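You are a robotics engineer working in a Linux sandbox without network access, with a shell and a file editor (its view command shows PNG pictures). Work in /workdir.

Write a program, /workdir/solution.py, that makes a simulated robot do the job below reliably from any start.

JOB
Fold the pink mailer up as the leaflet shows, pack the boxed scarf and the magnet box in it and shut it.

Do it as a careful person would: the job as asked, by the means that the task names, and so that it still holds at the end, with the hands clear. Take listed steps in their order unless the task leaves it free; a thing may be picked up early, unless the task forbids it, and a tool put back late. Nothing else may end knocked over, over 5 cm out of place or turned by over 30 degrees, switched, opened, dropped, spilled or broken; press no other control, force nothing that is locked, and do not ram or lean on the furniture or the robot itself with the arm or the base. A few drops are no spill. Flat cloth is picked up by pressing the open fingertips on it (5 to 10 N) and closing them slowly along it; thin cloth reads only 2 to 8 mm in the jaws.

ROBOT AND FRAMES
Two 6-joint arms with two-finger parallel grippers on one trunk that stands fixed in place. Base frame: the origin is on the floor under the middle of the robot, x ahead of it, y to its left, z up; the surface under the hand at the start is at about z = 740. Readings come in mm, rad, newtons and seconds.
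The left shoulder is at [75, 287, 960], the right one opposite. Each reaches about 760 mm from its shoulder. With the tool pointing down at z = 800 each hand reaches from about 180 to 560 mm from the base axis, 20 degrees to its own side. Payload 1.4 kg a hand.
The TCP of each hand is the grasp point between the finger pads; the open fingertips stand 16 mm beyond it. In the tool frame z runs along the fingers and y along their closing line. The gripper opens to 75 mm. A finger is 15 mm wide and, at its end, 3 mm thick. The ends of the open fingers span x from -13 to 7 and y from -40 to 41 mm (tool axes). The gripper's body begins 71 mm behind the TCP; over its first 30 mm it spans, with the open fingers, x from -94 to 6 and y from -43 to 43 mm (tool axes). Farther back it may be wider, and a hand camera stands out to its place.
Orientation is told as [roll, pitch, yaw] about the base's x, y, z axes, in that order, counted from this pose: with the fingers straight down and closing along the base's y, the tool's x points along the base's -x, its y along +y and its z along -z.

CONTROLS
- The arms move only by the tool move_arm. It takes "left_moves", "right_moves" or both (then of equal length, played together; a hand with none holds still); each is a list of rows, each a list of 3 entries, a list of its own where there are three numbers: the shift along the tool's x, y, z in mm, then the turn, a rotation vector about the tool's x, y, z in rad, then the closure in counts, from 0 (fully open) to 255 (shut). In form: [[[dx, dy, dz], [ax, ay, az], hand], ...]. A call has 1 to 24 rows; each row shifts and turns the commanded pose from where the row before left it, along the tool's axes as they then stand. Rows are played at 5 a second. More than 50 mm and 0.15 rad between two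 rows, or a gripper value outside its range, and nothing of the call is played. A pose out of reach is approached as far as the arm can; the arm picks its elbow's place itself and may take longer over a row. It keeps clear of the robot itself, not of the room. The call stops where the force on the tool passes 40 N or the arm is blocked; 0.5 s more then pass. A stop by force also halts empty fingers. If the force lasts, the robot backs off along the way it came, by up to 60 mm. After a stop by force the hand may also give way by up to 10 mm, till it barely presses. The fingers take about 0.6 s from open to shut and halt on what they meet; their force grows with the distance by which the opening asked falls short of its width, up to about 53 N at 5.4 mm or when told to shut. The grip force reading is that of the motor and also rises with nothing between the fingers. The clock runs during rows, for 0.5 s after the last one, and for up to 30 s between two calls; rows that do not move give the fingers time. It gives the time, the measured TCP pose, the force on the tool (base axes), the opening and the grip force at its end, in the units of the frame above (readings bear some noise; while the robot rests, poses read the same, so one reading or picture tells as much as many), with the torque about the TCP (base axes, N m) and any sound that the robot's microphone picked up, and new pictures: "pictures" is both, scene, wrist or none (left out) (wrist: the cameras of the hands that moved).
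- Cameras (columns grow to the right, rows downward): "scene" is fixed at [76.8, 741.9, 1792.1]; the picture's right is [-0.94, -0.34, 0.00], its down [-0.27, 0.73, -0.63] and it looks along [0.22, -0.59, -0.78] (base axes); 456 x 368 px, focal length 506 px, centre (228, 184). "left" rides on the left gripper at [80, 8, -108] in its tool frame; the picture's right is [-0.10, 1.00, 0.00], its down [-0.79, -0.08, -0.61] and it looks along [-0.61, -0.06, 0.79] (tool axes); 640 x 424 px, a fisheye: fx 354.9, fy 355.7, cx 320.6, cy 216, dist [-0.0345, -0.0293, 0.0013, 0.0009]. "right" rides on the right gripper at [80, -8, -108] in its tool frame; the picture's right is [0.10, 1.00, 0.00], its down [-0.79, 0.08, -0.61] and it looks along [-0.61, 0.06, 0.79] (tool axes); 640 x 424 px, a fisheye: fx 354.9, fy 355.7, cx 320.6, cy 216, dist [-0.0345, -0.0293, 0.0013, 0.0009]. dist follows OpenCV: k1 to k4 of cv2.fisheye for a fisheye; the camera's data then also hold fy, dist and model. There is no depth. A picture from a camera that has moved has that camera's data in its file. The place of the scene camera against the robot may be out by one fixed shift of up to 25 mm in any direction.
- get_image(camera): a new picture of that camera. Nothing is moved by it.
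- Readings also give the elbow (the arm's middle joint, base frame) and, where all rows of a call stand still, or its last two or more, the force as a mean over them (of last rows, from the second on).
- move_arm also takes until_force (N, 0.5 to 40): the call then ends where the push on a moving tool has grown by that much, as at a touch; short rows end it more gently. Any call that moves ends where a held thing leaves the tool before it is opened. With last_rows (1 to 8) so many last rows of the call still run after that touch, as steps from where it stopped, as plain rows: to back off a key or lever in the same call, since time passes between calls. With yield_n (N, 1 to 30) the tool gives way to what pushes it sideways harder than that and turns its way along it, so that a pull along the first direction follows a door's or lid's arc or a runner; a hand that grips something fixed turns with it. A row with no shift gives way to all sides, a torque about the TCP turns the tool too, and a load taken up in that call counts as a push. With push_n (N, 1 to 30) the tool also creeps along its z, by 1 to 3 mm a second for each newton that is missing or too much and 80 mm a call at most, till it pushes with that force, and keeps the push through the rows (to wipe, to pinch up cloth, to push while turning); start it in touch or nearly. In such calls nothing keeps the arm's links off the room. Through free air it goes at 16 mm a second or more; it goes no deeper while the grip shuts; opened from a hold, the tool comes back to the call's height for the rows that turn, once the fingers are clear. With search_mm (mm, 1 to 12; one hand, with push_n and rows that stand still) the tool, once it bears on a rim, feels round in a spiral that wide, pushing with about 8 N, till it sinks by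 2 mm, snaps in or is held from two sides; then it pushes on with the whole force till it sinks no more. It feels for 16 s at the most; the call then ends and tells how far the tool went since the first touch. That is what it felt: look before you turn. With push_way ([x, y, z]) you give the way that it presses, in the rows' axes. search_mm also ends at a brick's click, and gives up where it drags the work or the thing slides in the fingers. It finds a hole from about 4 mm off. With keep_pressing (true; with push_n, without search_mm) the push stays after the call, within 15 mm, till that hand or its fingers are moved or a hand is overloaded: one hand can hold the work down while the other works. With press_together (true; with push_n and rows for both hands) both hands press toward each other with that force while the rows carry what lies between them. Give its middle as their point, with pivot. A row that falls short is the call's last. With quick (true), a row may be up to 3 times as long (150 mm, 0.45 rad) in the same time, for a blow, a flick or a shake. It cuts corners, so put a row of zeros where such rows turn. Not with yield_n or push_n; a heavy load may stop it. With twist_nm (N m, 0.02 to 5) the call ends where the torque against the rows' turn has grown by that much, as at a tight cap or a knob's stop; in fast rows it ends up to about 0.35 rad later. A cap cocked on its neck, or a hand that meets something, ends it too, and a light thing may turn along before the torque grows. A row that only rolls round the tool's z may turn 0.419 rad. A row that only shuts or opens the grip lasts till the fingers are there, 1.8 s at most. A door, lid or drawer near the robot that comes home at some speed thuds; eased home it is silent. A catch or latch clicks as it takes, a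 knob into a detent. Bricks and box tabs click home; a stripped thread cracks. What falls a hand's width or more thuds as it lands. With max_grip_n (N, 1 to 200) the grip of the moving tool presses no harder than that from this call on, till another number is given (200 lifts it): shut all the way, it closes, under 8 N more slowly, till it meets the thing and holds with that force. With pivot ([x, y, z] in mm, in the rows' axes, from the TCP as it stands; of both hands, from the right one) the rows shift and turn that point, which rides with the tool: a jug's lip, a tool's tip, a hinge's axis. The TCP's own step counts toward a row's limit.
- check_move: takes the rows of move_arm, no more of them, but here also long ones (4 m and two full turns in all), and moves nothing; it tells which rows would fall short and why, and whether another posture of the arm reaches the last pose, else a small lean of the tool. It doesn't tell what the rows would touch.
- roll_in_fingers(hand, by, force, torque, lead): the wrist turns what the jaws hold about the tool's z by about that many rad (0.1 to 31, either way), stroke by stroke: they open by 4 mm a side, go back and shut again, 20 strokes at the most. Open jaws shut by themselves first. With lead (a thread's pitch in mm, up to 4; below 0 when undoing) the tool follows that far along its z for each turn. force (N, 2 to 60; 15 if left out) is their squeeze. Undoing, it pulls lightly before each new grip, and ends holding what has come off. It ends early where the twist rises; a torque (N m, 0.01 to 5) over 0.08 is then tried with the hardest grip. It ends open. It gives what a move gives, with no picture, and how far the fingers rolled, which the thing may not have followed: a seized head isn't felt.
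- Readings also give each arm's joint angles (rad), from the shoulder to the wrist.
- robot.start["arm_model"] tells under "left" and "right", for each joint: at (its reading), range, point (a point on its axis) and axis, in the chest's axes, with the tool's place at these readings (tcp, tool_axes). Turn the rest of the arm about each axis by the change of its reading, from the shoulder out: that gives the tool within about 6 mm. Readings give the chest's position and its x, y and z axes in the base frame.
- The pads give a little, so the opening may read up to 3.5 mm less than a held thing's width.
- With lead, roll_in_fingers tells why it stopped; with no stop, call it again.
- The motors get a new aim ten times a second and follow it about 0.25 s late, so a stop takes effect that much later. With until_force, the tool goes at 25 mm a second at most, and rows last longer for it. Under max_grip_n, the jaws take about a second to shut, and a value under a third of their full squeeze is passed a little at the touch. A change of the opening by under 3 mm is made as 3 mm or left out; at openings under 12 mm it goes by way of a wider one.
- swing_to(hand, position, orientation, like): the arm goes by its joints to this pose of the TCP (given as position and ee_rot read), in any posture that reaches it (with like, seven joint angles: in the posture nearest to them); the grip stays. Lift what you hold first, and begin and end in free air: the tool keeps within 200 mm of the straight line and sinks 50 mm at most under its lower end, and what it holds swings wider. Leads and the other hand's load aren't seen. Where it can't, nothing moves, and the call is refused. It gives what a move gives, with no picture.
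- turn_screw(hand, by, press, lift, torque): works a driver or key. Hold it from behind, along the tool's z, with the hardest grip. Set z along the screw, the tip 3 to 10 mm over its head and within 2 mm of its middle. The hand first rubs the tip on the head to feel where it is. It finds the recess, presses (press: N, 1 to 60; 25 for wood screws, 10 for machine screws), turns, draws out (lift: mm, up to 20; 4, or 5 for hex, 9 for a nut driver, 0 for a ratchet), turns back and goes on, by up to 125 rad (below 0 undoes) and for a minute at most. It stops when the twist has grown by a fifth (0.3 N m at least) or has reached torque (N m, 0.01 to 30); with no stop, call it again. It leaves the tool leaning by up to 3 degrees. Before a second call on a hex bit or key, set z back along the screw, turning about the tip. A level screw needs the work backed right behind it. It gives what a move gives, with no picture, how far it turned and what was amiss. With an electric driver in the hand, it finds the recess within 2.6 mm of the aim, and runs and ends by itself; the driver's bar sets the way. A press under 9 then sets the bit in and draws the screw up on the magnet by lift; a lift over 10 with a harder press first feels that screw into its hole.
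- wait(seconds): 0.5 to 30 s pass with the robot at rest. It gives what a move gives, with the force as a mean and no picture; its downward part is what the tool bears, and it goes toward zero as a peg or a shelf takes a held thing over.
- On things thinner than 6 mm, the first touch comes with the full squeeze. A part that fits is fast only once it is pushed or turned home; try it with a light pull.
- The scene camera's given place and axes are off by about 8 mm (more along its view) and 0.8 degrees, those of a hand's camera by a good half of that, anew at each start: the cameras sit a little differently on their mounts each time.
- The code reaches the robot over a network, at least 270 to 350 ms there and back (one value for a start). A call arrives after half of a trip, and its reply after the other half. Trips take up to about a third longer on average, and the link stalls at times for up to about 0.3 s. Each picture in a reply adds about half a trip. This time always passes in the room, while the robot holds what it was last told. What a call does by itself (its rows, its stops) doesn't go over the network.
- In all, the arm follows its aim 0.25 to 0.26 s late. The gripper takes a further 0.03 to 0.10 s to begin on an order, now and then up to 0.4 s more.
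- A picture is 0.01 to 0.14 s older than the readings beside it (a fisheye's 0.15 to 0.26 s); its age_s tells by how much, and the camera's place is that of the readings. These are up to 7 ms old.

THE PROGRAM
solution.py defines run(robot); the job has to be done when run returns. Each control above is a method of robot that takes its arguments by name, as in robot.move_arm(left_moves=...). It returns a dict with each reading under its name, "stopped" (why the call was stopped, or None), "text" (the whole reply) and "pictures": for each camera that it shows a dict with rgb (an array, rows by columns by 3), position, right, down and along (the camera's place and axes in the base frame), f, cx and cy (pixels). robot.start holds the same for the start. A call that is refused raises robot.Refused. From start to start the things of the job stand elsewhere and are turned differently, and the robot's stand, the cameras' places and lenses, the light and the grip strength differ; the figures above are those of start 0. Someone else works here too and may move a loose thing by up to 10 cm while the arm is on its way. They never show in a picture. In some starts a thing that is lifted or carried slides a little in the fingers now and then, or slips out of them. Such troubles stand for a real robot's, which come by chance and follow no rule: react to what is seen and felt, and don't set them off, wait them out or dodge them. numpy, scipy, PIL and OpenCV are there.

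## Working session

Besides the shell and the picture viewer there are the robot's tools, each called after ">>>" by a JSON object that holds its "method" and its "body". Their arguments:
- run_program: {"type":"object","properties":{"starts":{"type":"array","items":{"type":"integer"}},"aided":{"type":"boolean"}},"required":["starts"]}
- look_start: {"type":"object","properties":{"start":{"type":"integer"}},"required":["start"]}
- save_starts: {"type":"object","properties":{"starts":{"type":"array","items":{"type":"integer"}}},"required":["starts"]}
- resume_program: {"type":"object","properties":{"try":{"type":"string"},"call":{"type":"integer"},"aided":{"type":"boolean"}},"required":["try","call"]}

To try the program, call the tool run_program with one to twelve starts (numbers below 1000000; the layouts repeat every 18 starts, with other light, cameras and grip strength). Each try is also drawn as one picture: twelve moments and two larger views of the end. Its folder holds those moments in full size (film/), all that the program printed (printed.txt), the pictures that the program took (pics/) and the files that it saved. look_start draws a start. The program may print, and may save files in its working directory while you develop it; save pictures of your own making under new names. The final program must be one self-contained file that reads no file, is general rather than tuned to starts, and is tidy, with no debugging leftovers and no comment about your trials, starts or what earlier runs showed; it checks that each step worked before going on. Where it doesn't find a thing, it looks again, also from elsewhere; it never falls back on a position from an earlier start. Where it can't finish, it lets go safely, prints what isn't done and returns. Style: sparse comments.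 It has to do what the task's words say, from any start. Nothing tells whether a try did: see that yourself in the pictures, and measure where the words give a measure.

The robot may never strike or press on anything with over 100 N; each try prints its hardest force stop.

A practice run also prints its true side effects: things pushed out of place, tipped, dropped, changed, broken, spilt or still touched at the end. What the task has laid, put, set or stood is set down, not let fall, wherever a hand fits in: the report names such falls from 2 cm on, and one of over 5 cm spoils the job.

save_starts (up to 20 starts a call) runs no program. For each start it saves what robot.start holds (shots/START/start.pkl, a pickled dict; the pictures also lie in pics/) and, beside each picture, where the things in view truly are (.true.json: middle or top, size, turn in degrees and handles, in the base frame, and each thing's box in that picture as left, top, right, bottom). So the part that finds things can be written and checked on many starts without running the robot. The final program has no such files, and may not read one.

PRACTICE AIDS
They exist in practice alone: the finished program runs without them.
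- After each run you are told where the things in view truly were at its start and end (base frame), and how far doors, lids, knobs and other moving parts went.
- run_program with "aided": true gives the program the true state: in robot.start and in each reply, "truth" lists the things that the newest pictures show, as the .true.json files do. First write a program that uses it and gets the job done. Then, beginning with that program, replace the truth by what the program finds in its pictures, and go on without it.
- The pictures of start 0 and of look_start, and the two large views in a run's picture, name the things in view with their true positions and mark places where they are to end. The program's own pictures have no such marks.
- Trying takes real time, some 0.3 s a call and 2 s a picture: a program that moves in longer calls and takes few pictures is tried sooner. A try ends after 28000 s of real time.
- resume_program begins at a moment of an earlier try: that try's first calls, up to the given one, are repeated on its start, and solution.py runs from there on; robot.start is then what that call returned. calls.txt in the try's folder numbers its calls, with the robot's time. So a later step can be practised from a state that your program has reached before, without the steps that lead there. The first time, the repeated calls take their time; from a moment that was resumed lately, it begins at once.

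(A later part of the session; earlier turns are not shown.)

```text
truly, parts that move: pink mailer right front ear turns from 90 (shut) to 0 (open) degrees: -0 at the start, -43 to 167.7 on the way, 89.5 at the end; pink mailer left front ear turns from 90 (shut) to 0 (open) degrees: -0 at the start, -34.3 to 159.2 on the way, 89.5 at the end; pink mailer left wall top turns from 90 (shut) to 0 (open) degrees: 0 at the start, -0.1 to 99 on the way, 86.7 at the end; pink mailer left inner wall turns from 90 (shut) to 0 (open) degrees: 0 at the start, -0.7 to 110.6 on the way, 92.6 at the end; pink mailer left outer wall turns from 90 (shut) to 0 (open) degrees: -0 at the start, -0.3 to 90.4 on the way, 89.5 at the end; pink mailer right outer wall turns from 90 (shut) to 0 (open) degrees: -0 at the start, -0 to 90.4 on the way, 89.6 at the end; pink mailer right wall top turns from 90 (shut) to 0 (open) degrees: 0 at the start, 0 to 98.6 on the way, 92.6 at the end; pink mailer right inner wall turns from 90 (shut) to 0 (open) degrees: 0 at the start, -1.2 to 109.8 on the way, 87.5 at the end
 s_shut(j): j.shut_lid(j.left)
                   ~~~~~~~~~~^^^^^^^^
  File "solution.py", line 1493, in shut_lid
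    self.inspect(arm)
    ~~~~~~~~~~~~^^^^^
  File "solution.py", line 918, in inspect
    raise Trouble('the mailer is not to be seen')
<run_path>.Trouble: the mailer is not to be seen

start 3: the program ran to its end; ended at 1109 s after 558 calls; force stops 1, the hardest at 42 N; side effects: none; picture: runs/039_start3/film.png
truly, at the start (base frame, mm): pink mailer middle [431.0, 20.0, 741.0], turned -90.0 degrees; boxed scarf middle [455.0, 356.0, 749.0], turned -77.0 degrees; pink mailer inside top [435.0, 20.0, 743.0], turned -90.0 degrees; magnet box middle [462.0, -308.0, 748.0], turned -95.0 degrees; pink mailer right front ear middle [348.0, -89.0, 741.0], turned to -0.0 degrees (shut 90.0, open 0.0); pink mailer front wall middle [347.0, 20.0, 741.0], turned to 0.0 degrees (shut 90.0, open 0.0); pink mailer right outer wall middle [431.0, -99.0, 741.0], turned to -0.0 degrees (shut 90.0, open 0.0); pink mailer right wall top middle [431.0, -133.0, 741.0], turned to 0.0 degrees (shut 90.0, open 0.0); pink mailer right inner wall middle [431.0, -166.0, 741.0], turned to 0.0 degrees (shut 90.0, open 0.0); pink mailer left front ear middle [348.0, 129.0, 741.0], turned to -0.0 degrees (shut 90.0, open 0.0); pink mailer right back ear middle [514.0, -89.0, 741.0], turned to 0.0 degrees (shut 90.0, open 0.0); pink mailer back wall middle [516.0, 20.0, 741.0], turned to -0.0 degrees (shut 90.0, open 0.0); pink mailer left outer wall middle [431.0, 139.0, 741.0], turned to -0.0 degrees (shut 90.0, open 0.0); pink mailer left inner wall middle [431.0, 206.0, 741.0], turned to 0.0 degrees (shut 90.0, open 0.0); pink mailer left wall top middle [431.0, 173.0, 741.0], turned to 0.0 degrees (shut 90.0, open 0.0); pink mailer right lid wing middle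 [599.0, -79.0, 741.0], turned to 0.0 degrees (shut 90.0, open 0.0)
truly, at the end (base frame, mm): pink mailer middle [344.0, 18.0, 741.0], turned -60.0 degrees; boxed scarf middle [347.0, 18.0, 752.0], turned -60.0 degrees; pink mailer inside top [348.0, 20.0, 743.0], turned -60.0 degrees; magnet box middle [347.0, 17.0, 769.0], turned -62.0 degrees; pink mailer right lid wing middle [434.0, -43.0, 855.0], turned to 22.1 degrees (shut 90.0, open 0.0); pink mailer left lid wing middle [331.0, 119.0, 856.0], turned to 42.5 degrees (shut 90.0, open 0.0); pink mailer left wall top middle [302.0, 92.0, 803.0], turned to 85.4 degrees (shut 90.0, open 0.0); pink mailer right wall top middle [387.0, -56.0, 803.0], turned to 83.4 degrees (shut 90.0, open 0.0); pink mailer left outer wall middle [300.0, 94.0, 772.0], turned to 89.6 degrees (shut 90.0, open 0.0); pink mailer right outer wall middle [389.0, -58.0, 772.0], turned to 89.6 degrees (shut 90.0, open 0.0); pink mailer left inner wall middle [303.0, 88.0, 773.0], turned to 93.9 degrees (shut 90.0, open 0.0); pink mailer right inner wall middle [386.0, -52.0, 773.0], turned to 95.9 degrees (shut 90.0, open 0.0); pink mailer lid middle [392.0, 45.0, 855.0], turned to -1.7 degrees (shut 90.0, open 0.0); pink mailer tuck flap middle [391.0, 45.0, 934.0], turned to 4.7 degrees (shut 90.0, open 0.0); pink mailer front wall middle [298.0, -9.0, 772.0], turned to 89.7 degrees (shut 90.0, open 0.0); pink mailer back wall middle [391.0, 45.0, 772.0], turned to 90.5 degrees (shut 90.0, open 0.0)
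truly, parts that move: pink mailer right front ear turns from 90 (shut) to 0 (open) degrees: -0 at the start, -36.3 to 150.9 on the way, 89.5 at the end; pink mailer front wall turns from 90 (shut) to 0 (open) degrees: 0 at the start, 0 to 151.1 on the way, 89.7 at the end; pink mailer right outer wall turns from 90 (shut) to 0 (open) degrees: -0 at the start, -0.1 to 90.5 on the way, 89.6 at the end; pink mailer right wall top turns from 90 (shut) to 0 (open) degrees: 0 at the start, -0.1 to 99.2 on the way, 83.4 at the end; pink mailer right inner wall turns from 90 (shut) to 0 (open) degrees: 0 at the start, -0.8 to 109.2 on the way, 95.9 at the end; pink mailer left front ear turns from 90 (shut) to 0 (open) degrees: -0 at the start, -45.2 to 160.8 on the way, 89.5 at the end; pink mailer right back ear turns from 90 (shut) to 0 (open) degrees: 0 at the start, -28.8 to 143.2 on the way, 90.1 at the end; pink mailer back wall turns from 90 (shut) to 0 (open) degrees: -0 at the start, -0 to 148.8 on the way, 90.5 at the end

start 7: the program ran to its end; ended at 983 s after 491 calls; force stops 0; side effects: none; picture: runs/039_start7/film.png
truly, at the start (base frame, mm): pink mailer middle [381.0, -130.0, 741.0], turned -90.0 degrees; boxed scarf middle [431.0, 229.0, 749.0], turned -64.0 degrees; pink mailer inside top [385.0, -130.0, 743.0], turned -90.0 degrees; magnet box middle [430.0, -450.0, 748.0], turned -90.0 degrees; pink mailer left front ear middle [298.0, -21.0, 741.0], turned to -0.0 degrees (shut 90.0, open 0.0); pink mailer right inner wall middle [381.0, -316.0, 741.0], turned to 0.0 degrees (shut 90.0, open 0.0); pink mailer right wall top middle [381.0, -283.0, 741.0], turned to 0.0 degrees (shut 90.0, open 0.0); pink mailer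 right outer wall middle [381.0, -249.0, 741.0], turned to -0.0 degrees (shut 90.0, open 0.0); pink mailer right front ear middle [298.0, -239.0, 741.0], turned to -0.0 degrees (shut 90.0, open 0.0); pink mailer left wall top middle [381.0, 23.0, 741.0], turned to 0.0 degrees (shut 90.0, open 0.0); pink mailer left inner wall middle [381.0, 56.0, 741.0], turned to 0.0 degrees (shut 90.0, open 0.0); pink mailer left outer wall middle [381.0, -11.0, 741.0], turned to -0.0 degrees (shut 90.0, open 0.0); pink mailer right back ear middle [464.0, -239.0, 741.0], turned to 0.0 degrees (shut 90.0, open 0.0); pink mailer front wall middle [297.0, -130.0, 741.0], turned to 0.0 degrees (shut 90.0, open 0.0); pink mailer left back ear middle [464.0, -21.0, 741.0], turned to 0.0 degrees (shut 90.0, open 0.0); pink mailer back wall middle [466.0, -130.0, 741.0], turned to -0.0 degrees (shut 90.0, open 0.0)
truly, at the end (base frame, mm): pink mailer middle [455.0, -84.0, 741.0], turned -101.0 degrees; boxed scarf middle [471.0, -70.0, 752.0], turned -107.0 degrees; pink mailer inside top [459.0, -85.0, 743.0], turned -101.0 degrees; magnet box middle [430.0, -450.0, 748.0], turned -90.0 degrees; pink mailer right wall top middle [439.0, -168.0, 802.0], turned to 93.4 degrees (shut 90.0, open 0.0); pink mailer right lid wing middle [488.0, -192.0, 855.0], turned to 9.0 degrees (shut 90.0, open 0.0); pink mailer left lid wing middle [512.0, -1.0, 856.0], turned to 46.0 degrees (shut 90.0, open 0.0); pink mailer right outer wall middle [438.0, -171.0, 772.0], turned to 89.6 degrees (shut 90.0, open 0.0); pink mailer right inner wall middle [440.0, -164.0, 772.0], turned to 85.9 degrees (shut 90.0, open 0.0); pink mailer left wall top middle [472.0, -1.0, 802.0], turned to 92.3 degrees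 (shut 90.0, open 0.0); pink mailer left outer wall middle [472.0, 3.0, 772.0], turned to 89.5 degrees (shut 90.0, open 0.0); pink mailer right back ear middle [469.0, -174.0, 771.0], turned to 89.5 degrees (shut 90.0, open 0.0); pink mailer left inner wall middle [471.0, -4.0, 772.0], turned to 87.0 degrees (shut 90.0, open 0.0); pink mailer front wall middle [402.0, -74.0, 772.0], turned to 89.8 degrees (shut 90.0, open 0.0); pink mailer tuck flap middle [485.0, -90.0, 911.0], turned to 82.5 degrees (shut 90.0, open 0.0); pink mailer lid middle [510.0, -95.0, 855.0], turned to -0.8 degrees (shut 90.0, open 0.0)
truly, parts that move: pink mailer left front ear turns from 90 (shut) to 0 (open) degrees: -0 at the start, -32.3 to 153.8 on the way, 89.5 at the end; pink mailer right inner wall turns from 90 (shut) to 0 (open) degrees: 0 at the start, -0.7 to 106.7 on the way, 85.9 at the end; pink mailer right wall top turns from 90 (shut) to 0 (open) degrees: 0 at the start, 0 to 98.5 on the way, 93.4 at the end; pink mailer right outer wall turns from 90 (shut) to 0 (open) degrees: -0 at the start, -0 to 90.5 on the way, 89.6 at the end; pink mailer right front ear turns from 90 (shut) to 0 (open) degrees: -0 at the start, -39.7 to 172 on the way, 89.7 at the end; pink mailer left wall top turns from 90 (shut) to 0 (open) degrees: 0 at the start, -0.1 to 98.9 on the way, 92.3 at the end; pink mailer left inner wall turns from 90 (shut) to 0 (open) degrees: 0 at the start, -0.7 to 102 on the way, 87 at the end; pink mailer left outer wall turns from 90 (shut) to 0 (open) degrees: -0 at the start, -0 to 90.4 on the way, 89.5 at the end

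start 9: the program ran to its end; ended at 1015 s after 513 calls; force stops 0; side effects: none; picture: runs/039_start9/film.png
truly, at the start (base frame, mm): pink mailer middle [381.0, 70.0, 741.0], turned -90.0 degrees; boxed scarf middle [460.0, 415.0, 749.0], turned -60.0 degrees; pink mailer inside top [385.0, 70.0, 743.0], turned -90.0 degrees; magnet box middle [408.0, -241.0, 748.0], turned -82.0 degrees; pink mailer left front ear middle [298.0, 179.0, 741.0], turned to -0.0 degrees (shut 90.0, open 0.0); pink mailer right front ear middle [298.0, -39.0, 741.0], turned to -0.0 degrees (shut 90.0, open 0.0); pink mailer left outer wall middle [381.0, 189.0, 741.0], turned to -0.0 degrees (shut 90.0, open 0.0); pink mailer left wall top middle [381.0, 223.0, 741.0], turned to 0.0 degrees (shut 90.0, open 0.0); pink mailer front wall middle [297.0, 70.0, 741.0], turned to 0.0 degrees (shut 90.0, open 0.0); pink mailer right outer wall middle [381.0, -49.0, 741.0], turned to -0.0 degrees (shut 90.0, open 0.0); pink mailer right wall top middle [381.0, -83.0, 741.0], turned to 0.0 degrees (shut 90.0, open 0.0); pink mailer left inner wall middle [381.0, 256.0, 741.0], turned to 0.0 degrees (shut 90.0, open 0.0); pink mailer right inner wall middle [381.0, -116.0, 741.0], turned to 0.0 degrees (shut 90.0, open 0.0); pink mailer left back ear middle [464.0, 179.0, 741.0], turned to 0.0 degrees (shut 90.0, open 0.0); pink mailer right back ear middle [464.0, -39.0, 741.0], turned to 0.0 degrees (shut 90.0, open 0.0); pink mailer back wall middle [466.0, 70.0, 741.0], turned to -0.0 degrees (shut 90.0, open 0.0)
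truly, at the end (base frame, mm): pink mailer middle [385.0, -64.0, 741.0], turned -106.0 degrees; boxed scarf middle [391.0, -51.0, 752.0], turned -105.0 degrees; pink mailer inside top [389.0, -65.0, 743.0], turned -106.0 degrees; magnet box middle [373.0, -64.0, 769.0], turned -103.0 degrees; pink mailer right lid wing middle [412.0, -176.0, 855.0], turned to -4.2 degrees (shut 90.0, open 0.0); pink mailer right wall top middle [361.0, -146.0, 803.0], turned to 88.4 degrees (shut 90.0, open 0.0); pink mailer right outer wall middle [360.0, -149.0, 772.0], turned to 89.5 degrees (shut 90.0, open 0.0); pink mailer right inner wall middle [362.0, -142.0, 773.0], turned to 91.0 degrees (shut 90.0, open 0.0); pink mailer right back ear middle [391.0, -155.0, 771.0], turned to 89.5 degrees (shut 90.0, open 0.0); pink mailer left lid wing middle [449.0, 14.0, 855.0], turned to 44.9 degrees (shut 90.0, open 0.0); pink mailer left wall top middle [409.0, 17.0, 803.0], turned to 83.9 degrees (shut 90.0, open 0.0); pink mailer tuck flap middle [412.0, -72.0, 909.0], turned to 85.6 degrees (shut 90.0, open 0.0); pink mailer left outer wall middle [410.0, 21.0, 772.0], turned to 89.6 degrees (shut 90.0, open 0.0); pink mailer lid middle [438.0, -80.0, 855.0], turned to 0.1 degrees (shut 90.0, open 0.0); pink mailer left inner wall middle [408.0, 14.0, 773.0], turned to 95.4 degrees (shut 90.0, open 0.0); pink mailer front wall middle [333.0, -49.0, 772.0], turned to 89.7 degrees (shut 90.0, open 0.0)
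truly, parts that move: pink mailer left front ear turns from 90 (shut) to 0 (open) degrees: -0 at the start, -45.2 to 144.7 on the way, 89.5 at the end; pink mailer right front ear turns from 90 (shut) to 0 (open) degrees: -0 at the start, -34.6 to 165.4 on the way, 89.5 at the end; pink mailer left outer wall turns from 90 (shut) to 0 (open) degrees: -0 at the start, -0 to 90.4 on the way, 89.6 at the end; pink mailer left wall top turns from 90 (shut) to 0 (open) degrees: 0 at the start, 0 to 98.3 on the way, 83.9 at the end; pink mailer front wall turns from 90 (shut) to 0 (open) degrees: 0 at the start, 0 to 151.1 on the way, 89.7 at the end; pink mailer right outer wall turns from 90 (shut) to 0 (open) degrees: -0 at the start, -0.1 to 90.4 on the way, 89.5 at the end; pink mailer right wall top turns from 90 (shut) to 0 (open) degrees: 0 at the start, -0.1 to 99.1 on the way, 88.4 at the end; pink mailer left inner wall turns from 90 (shut) to 0 (open) degrees: 0 at the start, -0.9 to 110.6 on the way, 95.4 at the end

start 10: the program ran to its end; ended at 1068 s after 550 calls; force stops 1, the hardest at 40 N; side effects: mailer right side is still touched; mailer right roll is still touched; picture: runs/039_start10/film.png
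truly, at the start (base frame, mm): pink mailer middle [431.0, -130.0, 741.0], turned -90.0 degrees; boxed scarf middle [496.0, 217.0, 749.0], turned -116.0 degrees; pink mailer inside top [435.0, -130.0, 743.0], turned -90.0 degrees; magnet box middle [499.0, -458.0, 748.0], turned -87.0 degrees; pink mailer right inner wall middle [431.0, -316.0, 741.0], turned to 0.0 degrees (shut 90.0, open 0.0); pink mailer right front ear middle [348.0, -239.0, 741.0], turned to -0.0 degrees (shut 90.0, open 0.0); pink mailer right wall top middle [431.0, -283.0, 741.0], turned to 0.0 degrees (shut 90.0, open 0.0); pink mailer right outer wall middle [431.0, -249.0, 741.0], turned to -0.0 degrees (shut 90.0, open 0.0)
truly, at the end (base frame, mm): pink mailer middle [304.0, -164.0, 779.0], turned -59.0 degrees; boxed scarf middle [302.0, -156.0, 787.0], turned -59.0 degrees; pink mailer inside top [307.0, -162.0, 780.0], turned -59.0 degrees; magnet box middle [294.0, -155.0, 803.0], turned -58.0 degrees; pink mailer right wall top middle [332.0, -208.0, 870.0], turned to 87.1 degrees (shut 90.0, open 0.0); pink mailer right outer wall middle [339.0, -222.0, 844.0], turned to 89.5 degrees (shut 90.0, open 0.0); pink mailer right inner wall middle [336.0, -216.0, 841.0], turned to 92.2 degrees (shut 90.0, open 0.0); pink mailer right lid wing middle [374.0, -173.0, 923.0], turned to 9.4 degrees (shut 90.0, open 0.0); pink mailer front wall middle [252.0, -181.0, 807.0], turned to 89.7 degrees (shut 90.0, open 0.0); pink mailer back wall middle [345.0, -125.0, 806.0], turned to 89.4 degrees (shut 90.0, open 0.0); pink mailer lid middle [331.0, -94.0, 881.0], turned to -2.3 degrees (shut 90.0, open 0.0); pink mailer tuck flap middle [299.0, -86.0, 932.0], turned to 85.2 degrees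 (shut 90.0, open 0.0); pink mailer left wall top middle [252.0, -75.0, 799.0], turned to 85.8 degrees (shut 90.0, open 0.0); pink mailer left inner wall middle [260.0, -89.0, 774.0], turned to 93.6 degrees (shut 90.0, open 0.0); pink mailer left outer wall middle [257.0, -84.0, 770.0], turned to 89.5 degrees (shut 90.0, open 0.0); pink mailer left lid wing middle [274.0, -28.0, 843.0], turned to 43.3 degrees (shut 90.0, open 0.0)
truly, parts that move: pink mailer right inner wall turns from 90 (shut) to 0 (open) degrees: 0 at the start, -1 to 105.8 on the way, 92.2 at the end; pink mailer right front ear turns from 90 (shut) to 0 (open) degrees: -0 at the start, -43 to 161.5 on the way, 89.5 at the end; pink mailer right wall top turns from 90 (shut) to 0 (open) degrees: 0 at the start, 0 to 98.8 on the way, 87.1 at the end; pink mailer right outer wall turns from 90 (shut) to 0 (open) degrees: -0 at the start, -0 to 90.4 on the way, 89.5 at the end; pink mailer left outer wall turns from 90 (shut) to 0 (open) degrees: -0 at the start, -0 to 90.4 on the way, 89.5 at the end; pink mailer left wall top turns from 90 (shut) to 0 (open) degrees: 0 at the start, -0.1 to 98.9 on the way, 85.8 at the end; pink mailer left front ear turns from 90 (shut) to 0 (open) degrees: -0 at the start, -34.1 to 157.2 on the way, 89.5 at the end; pink mailer left inner wall turns from 90 (shut) to 0 (open) degrees: 0 at the start, -0.7 to 109.3 on the way, 93.6 at the end
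 s_shut(j): j.shut_lid(j.left)
                   ~~~~~~~~~~^^^^^^^^
  File "solution.py", line 1493, in shut_lid
    self.inspect(arm)
    ~~~~~~~~~~~~^^^^^
  File "solution.py", line 918, in inspect
    raise Trouble('the mailer is not to be seen')
<run_path>.Trouble: the mailer is not to be seen

start 12: the program ran to its end; ended at 494 s after 214 calls; force stops 0; side effects: mailer is still touched; picture: runs/039_start12/film.png
truly, at the start (base frame, mm): pink mailer middle [481.0, -30.0, 741.0], turned -90.0 degrees; boxed scarf middle [518.0, 343.0, 749.0], turned -65.0 degrees; pink mailer inside top [485.0, -30.0, 743.0], turned -90.0 degrees; magnet box middle [527.0, -358.0, 748.0], turned -98.0 degrees; pink mailer right front ear middle [398.0, -139.0, 741.0], turned to -0.0 degrees (shut 90.0, open 0.0); pink mailer front wall middle [397.0, -30.0, 741.0], turned to 0.0 degrees (shut 90.0, open 0.0); pink mailer right outer wall middle [481.0, -149.0, 741.0], turned to -0.0 degrees (shut 90.0, open 0.0); pink mailer right wall top middle [481.0, -183.0, 741.0], turned to 0.0 degrees (shut 90.0, open 0.0); pink mailer right inner wall middle [481.0, -216.0, 741.0], turned to 0.0 degrees (shut 90.0, open 0.0); pink mailer left front ear middle [398.0, 79.0, 741.0], turned to -0.0 degrees (shut 90.0, open 0.0); pink mailer right back ear middle [564.0, -138.0, 741.0], turned to 0.0 degrees (shut 90.0, open 0.0); pink mailer back wall middle [566.0, -30.0, 741.0], turned to -0.0 degrees (shut 90.0, open 0.0); pink mailer left outer wall middle [481.0, 89.0, 741.0], turned to -0.0 degrees (shut 90.0, open 0.0); pink mailer left wall top middle [481.0, 123.0, 741.0], turned to 0.0 degrees (shut 90.0, open 0.0); pink mailer left back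 ear middle [564.0, 79.0, 741.0], turned to 0.0 degrees (shut 90.0, open 0.0); pink mailer right lid wing middle [649.0, -129.0, 741.0], turned to 0.0 degrees (shut 90.0, open 0.0)
truly, at the end (base frame, mm): pink mailer middle [408.0, -25.0, 741.0], turned -89.0 degrees; boxed scarf middle [518.0, 343.0, 749.0], turned -65.0 degrees; pink mailer inside top [412.0, -25.0, 743.0], turned -89.0 degrees; magnet box middle [527.0, -358.0, 748.0], turned -98.0 degrees; pink mailer front wall middle [348.0, -27.0, 771.0], turned to 78.1 degrees (shut 90.0, open 0.0); pink mailer right outer wall middle [411.0, -144.0, 742.0], turned to 0.1 degrees (shut 90.0, open 0.0); pink mailer right front ear middle [342.0, -134.0, 768.0], turned to -21.9 degrees (shut 90.0, open 0.0); pink mailer left lid wing middle [513.0, 76.0, 842.0], turned to -16.3 degrees (shut 90.0, open 0.0); pink mailer back wall middle [475.0, -24.0, 769.0], turned to 65.6 degrees (shut 90.0, open 0.0); pink mailer right wall top middle [412.0, -178.0, 742.0], turned to 0.2 degrees (shut 90.0, open 0.0); pink mailer right back ear middle [481.0, -132.0, 766.0], turned to -10.7 degrees (shut 90.0, open 0.0); pink mailer right inner wall middle [413.0, -211.0, 742.0], turned to -0.1 degrees (shut 90.0, open 0.0); pink mailer left front ear middle [369.0, 54.0, 775.0], turned to 101.1 degrees (shut 90.0, open 0.0); pink mailer left back ear middle [473.0, 85.0, 767.0], turned to -6.1 degrees (shut 90.0, open 0.0); pink mailer right lid wing middle [513.0, -122.0, 844.0], turned to 0.0 degrees (shut 90.0, open 0.0); pink mailer lid middle [510.0, -23.0, 844.0], turned to -1.7 degrees (shut 90.0, open 0.0)
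truly, parts that move: pink mailer right front ear turns from 90 (shut) to 0 (open) degrees: -0 at the start, -42.1 to 2.9 on the way, -21.9 at the end; pink mailer front wall turns from 90 (shut) to 0 (open) degrees: 0 at the start, -0.3 to 150.3 on the way, 78.1 at the end; pink mailer right outer wall turns from 90 (shut) to 0 (open) degrees: -0 at the start, -0 to 3 on the way, 0.1 at the end; pink mailer right wall top turns from 90 (shut) to 0 (open) degrees: 0 at the start, -0.1 to 1.9 on the way, 0.2 at the end; pink mailer right inner wall turns from 90 (shut) to 0 (open) degrees: 0 at the start, -0.1 to 0.1 on the way, -0.1 at the end; pink mailer left front ear turns from 90 (shut) to 0 (open) degrees: -0 at the start, -31.9 to 171 on the way, 101.1 at the end; pink mailer right back ear turns from 90 (shut) to 0 (open) degrees: 0 at the start, -14.4 to 0 on the way, -10.7 at the end; pink mailer back wall turns from 90 (shut) to 0 (open) degrees: -0 at the start, -0 to 148.7 on the way, 65.6 at the end
hold_floor(w.other); j.fold_ears(w); j.park(w); j.unhold(w.other)
                                                                ~~~~~~~~~~~^^^
  File "solution.py", line 1148, in fold_ears
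    raise Trouble('the ears would not stay folded in')
<run_path>.Trouble: the ears would not stay folded in

start 13: the program ran to its end; ended at 1044 s after 528 calls; force stops 1, the hardest at 40 N; side effects: none; picture: runs/039_start13/film.png
truly, at the start (base frame, mm): pink mailer middle [481.0, 20.0, 741.0], turned -90.0 degrees; boxed scarf middle [505.0, 341.0, 749.0], turned -107.0 degrees; pink mailer inside top [485.0, 20.0, 743.0], turned -90.0 degrees; magnet box middle [543.0, -303.0, 748.0], turned -86.0 degrees; pink mailer left inner wall middle [481.0, 206.0, 741.0], turned to 0.0 degrees (shut 90.0, open 0.0); pink mailer left front ear middle [398.0, 129.0, 741.0], turned to -0.0 degrees (shut 90.0, open 0.0); pink mailer right inner wall middle [481.0, -166.0, 741.0], turned to 0.0 degrees (shut 90.0, open 0.0)
truly, at the end (base frame, mm): pink mailer middle [444.0, -59.0, 741.0], turned -107.0 degrees; boxed scarf middle [435.0, -58.0, 752.0], turned -103.0 degrees; pink mailer inside top [448.0, -60.0, 743.0], turned -107.0 degrees; magnet box middle [431.0, -63.0, 769.0], turned -105.0 degrees; pink mailer right lid wing middle [463.0, -169.0, 855.0], turned to 6.7 degrees (shut 90.0, open 0.0); pink mailer right wall top middle [419.0, -141.0, 803.0], turned to 89.7 degrees (shut 90.0, open 0.0); pink mailer left lid wing middle [507.0, 19.0, 855.0], turned to 42.8 degrees (shut 90.0, open 0.0); pink mailer right outer wall middle [418.0, -144.0, 772.0], turned to 89.5 degrees (shut 90.0, open 0.0); pink mailer right inner wall middle [420.0, -137.0, 773.0], turned to 89.6 degrees (shut 90.0, open 0.0); pink mailer left wall top middle [469.0, 23.0, 803.0], turned to 86.9 degrees (shut 90.0, open 0.0); pink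 mailer right back ear middle [448.0, -149.0, 771.0], turned to 89.5 degrees (shut 90.0, open 0.0); pink mailer left outer wall middle [470.0, 26.0, 772.0], turned to 89.5 degrees (shut 90.0, open 0.0); pink mailer left inner wall middle [468.0, 19.0, 773.0], turned to 92.4 degrees (shut 90.0, open 0.0); pink mailer tuck flap middle [467.0, -66.0, 910.0], turned to 80.9 degrees (shut 90.0, open 0.0); pink mailer front wall middle [392.0, -43.0, 772.0], turned to 89.6 degrees (shut 90.0, open 0.0); pink mailer lid middle [494.0, -74.0, 855.0], turned to 2.6 degrees (shut 90.0, open 0.0)
truly, parts that move: pink mailer left inner wall turns from 90 (shut) to 0 (open) degrees: 0 at the start, -1 to 109.1 on the way, 92.4 at the end; pink mailer left front ear turns from 90 (shut) to 0 (open) degrees: -0 at the start, -45.6 to 152 on the way, 89.5 at the end; pink mailer right inner wall turns from 90 (shut) to 0 (open) degrees: 0 at the start, -0.9 to 110.8 on the way, 89.6 at the end; pink mailer left outer wall turns from 90 (shut) to 0 (open) degrees: -0 at the start, -0 to 90.4 on the way, 89.5 at the end; pink mailer left wall top turns from 90 (shut) to 0 (open) degrees: 0 at the start, -0.1 to 98.6 on the way, 86.9 at the end; pink mailer right outer wall turns from 90 (shut) to 0 (open) degrees: -0 at the start, -0 to 90.4 on the way, 89.5 at the end; pink mailer right wall top turns from 90 (shut) to 0 (open) degrees: 0 at the start, -0.1 to 98.5 on the way, 89.7 at the end; pink mailer right front ear turns from 90 (shut) to 0 (open) degrees: -0 at the start, -34.7 to 159 on the way, 89.5 at the end

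start 16: the program ran to its end; ended at 590 s after 267 calls; force stops 0; side effects: mailer is still touched; mailer left front ear is still touched; picture: runs/039_start16/film.png
truly, at the start (base frame, mm): pink mailer middle [481.0, -80.0, 741.0], turned -90.0 degrees; boxed scarf middle [524.0, 275.0, 749.0], turned -91.0 degrees; pink mailer inside top [485.0, -80.0, 743.0], turned -90.0 degrees; magnet box middle [534.0, -398.0, 748.0], turned -88.0 degrees; pink mailer right front ear middle [398.0, -189.0, 741.0], turned to -0.0 degrees (shut 90.0, open 0.0); pink mailer front wall middle [397.0, -80.0, 741.0], turned to 0.0 degrees (shut 90.0, open 0.0); pink mailer right outer wall middle [481.0, -199.0, 741.0], turned to -0.0 degrees (shut 90.0, open 0.0); pink mailer right wall top middle [481.0, -233.0, 741.0], turned to 0.0 degrees (shut 90.0, open 0.0); pink mailer left front ear middle [398.0, 29.0, 741.0], turned to -0.0 degrees (shut 90.0, open 0.0); pink mailer right inner wall middle [481.0, -266.0, 741.0], turned to 0.0 degrees (shut 90.0, open 0.0); pink mailer left outer wall middle [481.0, 39.0, 741.0], turned to -0.0 degrees (shut 90.0, open 0.0); pink mailer right back ear middle [564.0, -188.0, 741.0], turned to 0.0 degrees (shut 90.0, open 0.0); pink mailer back wall middle [566.0, -80.0, 741.0], turned to -0.0 degrees (shut 90.0, open 0.0); pink mailer left wall top middle [481.0, 73.0, 741.0], turned to 0.0 degrees (shut 90.0, open 0.0); pink mailer left inner wall middle [481.0, 106.0, 741.0], turned to 0.0 degrees (shut 90.0, open 0.0); pink mailer left back ear middle [564.0, 29.0, 741.0], turned to 0.0 degrees (shut 90.0, open 0.0)
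truly, at the end (base frame, mm): pink mailer middle [423.0, -91.0, 741.0], turned -82.0 degrees; boxed scarf middle [524.0, 275.0, 749.0], turned -91.0 degrees; pink mailer inside top [427.0, -90.0, 743.0], turned -82.0 degrees; magnet box middle [534.0, -398.0, 748.0], turned -88.0 degrees; pink mailer left front ear middle [375.0, -8.0, 775.0], turned to 82.1 degrees (shut 90.0, open 0.0); pink mailer left outer wall middle [407.0, 27.0, 742.0], turned to 0.1 degrees (shut 90.0, open 0.0); pink mailer front wall middle [364.0, -99.0, 771.0], turned to 78.7 degrees (shut 90.0, open 0.0); pink mailer left back ear middle [459.0, -1.0, 778.0], turned to 91.5 degrees (shut 90.0, open 0.0); pink mailer right lid wing middle [543.0, -175.0, 842.0], turned to 1.5 degrees (shut 90.0, open 0.0); pink mailer left wall top middle [403.0, 61.0, 742.0], turned to -0.0 degrees (shut 90.0, open 0.0); pink mailer back wall middle [491.0, -82.0, 768.0], turned to 61.1 degrees (shut 90.0, open 0.0); pink mailer left inner wall middle [398.0, 94.0, 742.0], turned to -0.0 degrees (shut 90.0, open 0.0); pink mailer right front ear middle [398.0, -180.0, 775.0], turned to 89.3 degrees (shut 90.0, open 0.0); pink mailer lid middle [530.0, -77.0, 841.0], turned to 1.1 degrees (shut 90.0, open 0.0); pink mailer left lid wing middle [525.0, 21.0, 838.0], turned to -22.6 degrees (shut 90.0, open 0.0); pink mailer right back ear middle [486.0, -181.0, 777.0], turned to 58.6 degrees (shut 90.0, open 0.0)
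truly, parts that move: pink mailer right front ear turns from 90 (shut) to 0 (open) degrees: -0 at the start, -44.8 to 150 on the way, 89.3 at the end; pink mailer front wall turns from 90 (shut) to 0 (open) degrees: 0 at the start, -0.1 to 151.1 on the way, 78.7 at the end; pink mailer right outer wall turns from 90 (shut) to 0 (open) degrees: -0 at the start, -0 to 3 on the way, 0.1 at the end; pink mailer right wall top turns from 90 (shut) to 0 (open) degrees: 0 at the start, -0.1 to 2.2 on the way, 0.5 at the end; pink mailer left front ear turns from 90 (shut) to 0 (open) degrees: -0 at the start, -33.5 to 172 on the way, 82.1 at the end; pink mailer right inner wall turns from 90 (shut) to 0 (open) degrees: 0 at the start, 0 to 0.3 on the way, 0.1 at the end; pink mailer left outer wall turns from 90 (shut) to 0 (open) degrees: -0 at the start, -0.1 to 0.2 on the way, 0.1 at the end; pink mailer right back ear turns from 90 (shut) to 0 (open) degrees: 0 at the start, -16.7 to 120.1 on the way, 58.6 at the end
first].other; j.hold_floor(w.other); j.fold_ears(w, 84)
                                                                      ~~~~~~~~~~~^^^^^^^
  File "solution.py", line 1148, in fold_ears
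    raise Trouble('the ears would not stay folded in')
<run_path>.Trouble: the ears would not stay folded in
```

```bash
cd /workdir; cat > tmp/l.sh <<'E'
# l.sh run from to : compact, without side-wall angles
sed -n "/=== $2/,/=== ${3:-zzz}/p" runs/$1/out.txt | sed 's/\.0\b//g; s/ tilt 0//; s/ moved \[[^]]*\]//; s/\(outer\|top\|inner\|fear\|bear\)[LR]-\?[0-9\/]* //g; s/  */ /g; s/\[ /[/g; s/front\(89\|90\) //; s/front/F/; s/back/B/; s/wing/w/g; s/tuck\([0-9-]\)/t\1/g; s/, /,/g; s/ est \[/ e[/; s/; the commanded.*//; s/(the readings.*//; s/the force on the tool passed its limit//' | cut -c1-${W:-170}
E
sh tmp/l.sh 039_start0 s_centre
```

```text
=== s_centre call 471 t 939 B89 wL-15 lid-18
 473 l look 210/242 WRONG tip [91.7 139.5 150. ] B89 wL-15 lid-18 M [406,-3] 0 e[408. -4.] -1
 474 r look 110/150 WRONG tip [73.3 145.9 155.7] B89 wL-15 lid-18 M [406,-3] 0 e[408. -3.] -0
 477 l clamped tip [62.3 103. 124.8] o 2.4 g 27.7 F [0.9,1.3,-1.5] B89 wL-5 lid-7 M [405,-3] 0
 479 l ws 50 tip [26.3 93.5 119.3] o 2.4 g 27.3 F [3.1,0,1.6] B89 wL51 lid-7 wR46 M [396,-3] -2 tilt 8
 481 l ws 85 tip [19.6 76.8 120.6] o 2.4 g 27.4 F [-3.4,4.4,0.2] B89 wL85 lid6 wR82 M [408,-5] -1 tilt 1
 483 l ws 45 tip [32.9 96.1 123.4] o 2.4 g 27.7 F [-5.7,1.9,0.6] B89 wL48 lid4 wR44 M [411,-3] -2 tilt 2
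 486 l look 198/222 WRONG tip [-9.5 123.1 158.4] B89 wL44 lid3 wR42 M [411,-3] -2 e[413. -4.] -2
 487 r look 192/244 WRONG tip [-9.4 127.4 153.6] B89 wL44 lid3 wR42 M [411,-3] -2 e[412. -5.] -2
=== s_ws call 488 t 969 B89 wL44 lid3 wR42
 490 l look 140/150 WRONG tip [50. 133.7 129.5] B89 wL44 lid3 wR42 M [411,-3] -2 e[412. -5.] -3
 491 r look 131/170 WRONG tip [45.7 139.5 133.7] B89 wL44 lid3 wR42 M [411,-3] -2 e[413. -3.] -2
 497 l creased 100 tip [41.5 75.5 129.9] o 40.3 g 0.1 F [-2.9,6.1,0.2] B89 wL44 lid5 wR42 M [379,1] 0
 499 l creased 170 tip [49. 47. 138.5] o 6.6 g 0 F [-7,1,0.3] B91 wL44 lid3 wR42 M [374,7] 3
 503 l look 208/217 WRONG wL67/44 wR90/42 tip [88.9 114.5 136.2] B91 wL44 lid3 wR42 M [373,9] 2 e[377. 9.] 2
 504 r look 145/178 WRONG wL67/44 tip [63.9 146.3 130.6] B91 wL44 lid3 wR42 M [373,9] 2 e[378. 7.] 3
=== s_crease call 506 t 1004 B91 wL44 lid3 wR42
 509 r look 235/272 tip [-13.9 110. 85.2] B90 wL44 lid2 wR47 M [375,22] 5 e[373. 23.] 5
 516 r ridge tip [-15.9 94.9 19.7] o 9.1 g 0.1 F [0,0.7,3.3] B90 wL44 lid2 wR42 M [378,43] 9
 518 l look 83/106 tip [41.3 64.3 242.3] B90 wL44 lid2 wR42 M [378,43] 9 e[385. 24.] 6
 522 l tuck tip [52.5 36.4 177.1] o 2.1 g 52.8 F [-0.9,2,-0.2] B90 wL44 lid6 wR42 t78 M [415,43] 8 tilt 1
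 526 l look 151/170 tip [-25. 57.5 210. ] B91 wL44 lid3 wR42 t40 M [408,47] 8 e[410. 41.] 6
=== s_tuck call 527 t 1043 B91 wL44 lid3 wR42 t40
 529 l look 148/184 tip [59.1 22.1 240.6] B91 wL44 lid3 wR42 t40 M [408,47] 8 e[411. 43.] 6
 534 l landed tip [-19.2 20. 151.7] o 75 g 0.5 F [2.9,-2.5,5.7] B91 wL39 lid13 wR40 t57 M [407,47] 8
 536 l pushed tip [43.1 19.6 133.4] o 75 g 1.1 F [-0.5,2.9,10.1] B91 wL38 lid26 wR40 t109 M [414,48] 8 tilt 29
 538 l lowered tip [-12. 23.3 89.4] o 47.6 g 0 F [3.3,-2.4,-0.4] B91 wL37 wR40 t68 M [407,47] 8
 540 l lowered tip [-24.8 20.3 69.4] o 44.5 g 0.1 F [0.4,1.7,3.8] B91 wL37 wR40 t68 M [407,47] 8
 542 l lowered tip [-45.9 19.8 71.3] o 65.6 g 0 F [-4.8,3.3,0] B91 wL37 wR40 t68 M [407,47] 8
 545 l home tip [-57.4 23.2 33.6] o 68.6 g 0 F [-0.1,1,2.3] B90 wL37 wR40 t68 M [407,47] 8
 549 l look 70/140 WRONG t91/62 wL45/37 lid84/0 tip [-44.6 57.4 154.2] B90 wL37 wR40 t62 M [407,47] 8 e[410. 41.] 6
 551 l look 112/178 WRONG wL45/37 tip [9.3 185.3 119.9] B90 wL37 wR40 t62 M [407,47] 8 e[408. 43.] 7
=== s_in call 556 t 1106 B90 wL37 wR40 t62
 558 l look 175/252 WRONG wL45/37 t86/78 lid82/3 tip [-65.1 78.2 97.1] B90 wL37 lid3 wR40 t78 M [452,-14] 13 e[454. -20.] 12
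 561 l pressed tip [-35.1 5.5 49.5] o 39.6 g 0.1 F [-0.8,0.3,5.3] B90 wL37 lid13 wR40 t124 M [502,-58] 12
 565 l look 202/253 WRONG wL75/37 t86/70 lid85/6 tip [-96.2 79.9 118.9] B90 wL37 lid6 wR40 t70 M [502,-58] 12 e[502. -63.] 11
 567 l look 172/253 WRONG wL75/37 tip [2.9 182. 123.7] B90 wL37 lid6 wR40 t70 M [502,-58] 12 e[502. -61.] 11
=== s_shut call 569 t 1142 B90 wL37 lid6 wR40 t70
```

View /workdir/runs/039_start0/film.png

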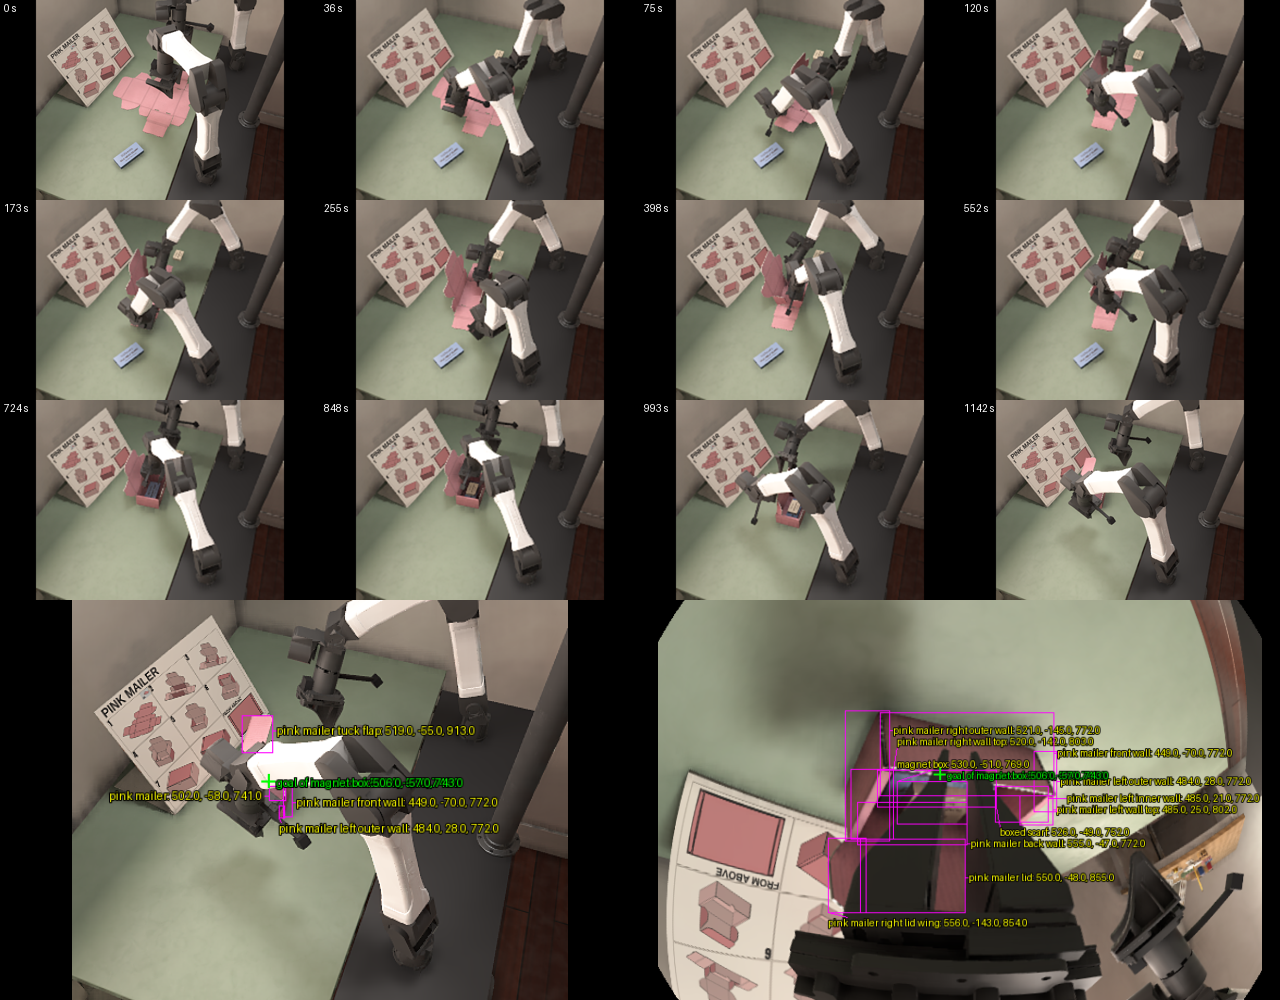

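```bash
cd /workdir && for s in 1 3 7 9 13; do echo "## $s"; W=120 sh tmp/l.sh 039_start$s s_centre s_in | grep -v ' look \|=== s_[tw]' | sed 's/ tip \[[^]]*\]//' | head -14; done
```

```text
## 1
=== s_centre call 425 t 837 B89 lid-18
 431 l clamped o 2.4 g 28.3 F [7,1.2,0.9] B89 wL2 lid-7 M [411,3] 3
 433 l ws 50 o 2.4 g 29.1 F [3.7,0,0.3] B89 wL49 wR50 lid6 M [412,2] 4
 435 l ws 85 o 2.4 g 28.7 F [-3.2,3.9,-0.1] B89 wL82 wR86 lid5 M [419,-1] 5 tilt 2
 437 l ws 45 o 2.4 g 28.9 F [-4.8,1,1.1] B89 wL46 wR47 lid4 M [419,2] 4 tilt 2
 451 l creased 100 o 40.3 g 0.1 F [-4.4,10.5,1.1] B89 wL42 wR44 lid4 M [385,-4] 6
 453 l creased 170 o 6.4 g 0 F [-8.2,18.5,4.2] B89 wL42 wR44 t7 M [385,-4] 6 tilt 3
=== s_crease call 460 t 903 B90 wL42 wR44 lid3
 470 r ridge o 8 g 55.1 F [-2.8,-1.7,18.5] B87 wL42 wR27 lid12 M [382,11] 11 tilt 7
 476 l tuck o 2 g 54.3 F [-5,5.8,4.8] B87 wL42 wR34 lid-12 t100 M [385,12] 12 tilt 3
 488 l landed o 74.8 g 0.9 F [1.5,-1.9,4.3] B90 wL42 wR-8 lid6 t88 M [388,14] 10
 490 l pushed o 74.6 g 0.4 F [-5.5,3.9,3] B88 wL42 lid-9 t154 M [388,14] 10
 492 l lowered o 47.8 g 0.1 F [0.8,-0.7,0.3] B88 wL42 lid-3 t85 M [388,14] 10
 494 l lowered o 44.8 g 0.1 F [0.1,0.2,2.8] B88 wL42 lid-3 t85 M [388,14] 10
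## 3
=== s_centre call 456 t 894 B89 lid-13
 462 l clamped o 2.4 g 24.7 F [6.7,0.4,0] B89 wR-3 wL2 lid-6 M [403,0] 1
 464 l ws 50 o 2.4 g 25.4 F [3.5,-0.6,1.1] B89 wR46 wL49 lid15 M [397,0] 0 tilt 7
 466 l ws 85 o 2.4 g 24.4 F [-3.1,3.3,0] B89 wR80 wL84 lid8 M [407,0] 0
 468 l ws 45 o 2.4 g 25.5 F [-5.9,0.8,-0.1] B89 wR42 wL46 lid6 M [407,1] -1
 482 l creased 100 o 40.4 g 0.1 F [2.7,4.5,-0.4] B90 wR40 wL43 lid4 M [369,7] 4
 484 l creased 170 o 7 g 0 F [-6,19.5,4.7] B90 wR40 wL43 t7 M [370,1] 0 tilt 5
=== s_crease call 491 t 958 B90 wR40 wL43 lid2
 501 r ridge o 8 g 58 F [-6.5,-3.4,16.4] B88 wR28 wL43 lid12 M [376,6] 1 tilt 7
 507 l tuck o 0 g 44.5 F [-0.4,0.9,3.7] B88 wR28 wL43 lid12 M [378,8] 3 tilt 6
 518 l landed o 75 g 0.4 F [3.4,0.7,2.7] B87 wR9 wL43 lid17 t5 M [380,10] 9 tilt 3
 520 l pushed o 75 g 0.2 F [-5.7,4.1,-1.3] B90 wR20 wL43 lid5 t2 M [380,12] 9
 522 l lowered o 48 g 2.3 F [-1.4,1.3,17.4] B89 wR12 wL43 lid12 t10 M [380,12] 9
 524 l lowered o 43.2 g 4.1 F [-7.9,8.1,31.6] B84 wR22 wL42 lid18 t17 M [380,12] 9
## 7
=== s_centre call 392 t 778 B89 wL-14 lid-17
 398 l clamped o 2.5 g 27.4 F [-4.7,1.4,-2.8] B89 wL-7 lid-7 wR14 M [427,-16] 4 tilt 1
 400 l ws 50 o 2.5 g 27.7 F [3.5,0.9,1.5] B89 wL54 lid7 wR44 M [425,-7] -4 tilt 1
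 402 l ws 85 o 2.5 g 27.5 F [-4.2,4.8,0.6] B89 wL90 lid6 wR78 M [432,-4] -5 tilt 2
 404 l ws 45 o 2.5 g 27.7 F [-5.2,1.8,2.1] B89 wL49 lid4 wR42 M [434,-11] -3 tilt 3
 418 l creased 100 o 40.3 g 0 F [-0.8,7.4,-0.2] B91 wL46 lid4 wR40 M [398,-3] -4
 420 l creased 170 o 6.3 g 0.1 F [-2.8,16.6,2.4] B91 wL46 lid2 wR40 t6 M [396,-3] -5 tilt 5
=== s_crease call 427 t 844 B90 wL46 lid3 wR40
 437 r ridge o 8.7 g 2.2 F [-2.7,-1.8,16.3] B88 wL46 lid11 wR29 M [395,0] -7 tilt 7
 443 l tuck o 2.1 g 52.9 F [-3.1,4.6,5] B88 wL46 lid-24 wR30 t110 M [406,-1] -7 tilt 1
 455 l landed o 75 g 0.6 F [2.9,-1.1,5.9] B89 wL46 lid3 wR6 t105 M [407,0] -7
 457 l pushed o 75 g 0.5 F [-1.5,1.8,7.9] B89 wL46 lid-22 wR9 t143 M [407,0] -7
 459 l lowered o 48.1 g 0.1 F [4.3,-4.4,-0.5] B89 wL46 lid-7 wR9 t109 M [407,0] -7
 461 l lowered o 42.2 g 0.1 F [-3,3.4,1.6] B89 wL46 lid-3 wR9 t109 M [407,0] -7
## 9
=== s_centre call 414 t 813 B89 wR-22 lid-17
 420 l clamped o 2.4 g 28.8 F [7.4,-0.2,-0.3] B89 wL4 wR-8 lid-7 M [414,12] -4 tilt 1
 422 l ws 50 o 2.4 g 28.5 F [1.5,-0.3,3.4] B89 wL52 wR45 lid7 M [414,11] -5
 424 l ws 85 o 2.4 g 28.9 F [-3.2,3.2,1.8] B89 wL88 wR77 lid6 M [419,16] -6 tilt 1
 426 l ws 45 o 2.4 g 28.7 F [-5,-0.3,1.9] B89 wL47 wR44 lid4 M [421,9] -3 tilt 2
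 440 l creased 100 o 40.5 g 0.8 F [6.8,3.8,-0.4] B90 wL45 wR39 lid5 M [383,21] -1
 442 l creased 170 o 6.5 g 0.1 F [-6.7,2.1,0.4] B90 wL45 wR39 lid3 M [381,11] -8
=== s_crease call 449 t 876 B90 wL45 wR39 lid3
 459 r ridge o 9.9 g 2 F [-4.4,-1.4,18.6] B87 wL45 wR31 lid13 M [383,14] -7 tilt 5
 465 l tuck o 2 g 55 F [-2.8,1.9,4.8] B87 wL45 wR30 lid-11 t97 M [390,15] -8 tilt 3
 477 l landed o 75.1 g 0.4 F [2.7,-2.2,5.7] B90 wL45 wR-10 lid7 t92 M [391,17] -8
 479 l pushed o 74.8 g 0.2 F [-4.8,3.1,2.6] B88 wL45 wR-4 lid-10 t156 M [391,17] -8
 481 l lowered o 47.9 g 0.1 F [3.8,-2.8,-1.5] B88 wL45 wR-4 lid-2 t86 M [392,17] -8
 483 l lowered o 42.2 g 0 F [0.5,0.9,3] B88 wL45 wR-4 lid-2 t86 M [392,17] -8
## 13
=== s_centre call 430 t 842 B89 wR-25 lid-19
 436 l clamped o 2.4 g 29 F [8.6,1.3,-0.6] B89 wL4 wR-6 lid-8 M [422,-4] -2 tilt 1
 438 l ws 50 o 2.4 g 28.9 F [3.6,-0.5,-0.1] B89 wL49 wR48 lid7 M [423,-6] -1
 440 l ws 85 o 2.4 g 29 F [-2.4,3.1,2.8] B89 wL85 wR83 lid6 M [429,-6] -2 tilt 1
 442 l ws 45 o 2.4 g 28.8 F [-4.2,2.5,1] B89 wL46 wR47 lid5 M [430,-6] 0 tilt 2
 456 l creased 100 o 40.3 g 0.2 F [3.5,4.4,-0.5] B90 wL43 wR42 lid6 M [398,-11] -5
 458 l creased 170 o 7.9 g 0 F [-6.1,2.2,1.5] B90 wL43 wR42 lid3 M [394,-13] -6
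=== s_crease call 465 t 907 B90 wL43 wR42 lid3
 475 r ridge o 7.9 g 55.1 F [-3.7,-1.9,18.8] B86 wL43 wR29 lid14 M [397,-13] -4 tilt 7
 481 l tuck o 2.2 g 54.7 F [-0.7,3.8,3.9] B87 wL43 wR24 lid-2 t90 M [402,-12] -4 tilt 4
 493 l landed o 74.6 g 0.3 F [3.9,-3.1,3.4] B90 wL43 lid6 t76 M [404,-10] -4
 495 l pushed o 74.6 g 0.7 F [-5.2,5,4.1] B88 wL43 wR6 lid-13 t143 M [404,-10] -4
 497 l lowered o 48 g 0 F [3.8,-4.4,-0.1] B89 wL43 wR6 lid-3 t81 M [410,-2] -6
 499 l lowered o 42 g 0.1 F [0.2,0.2,2.1] B89 wL43 wR6 lid-3 t81 M [410,-2] -6
```

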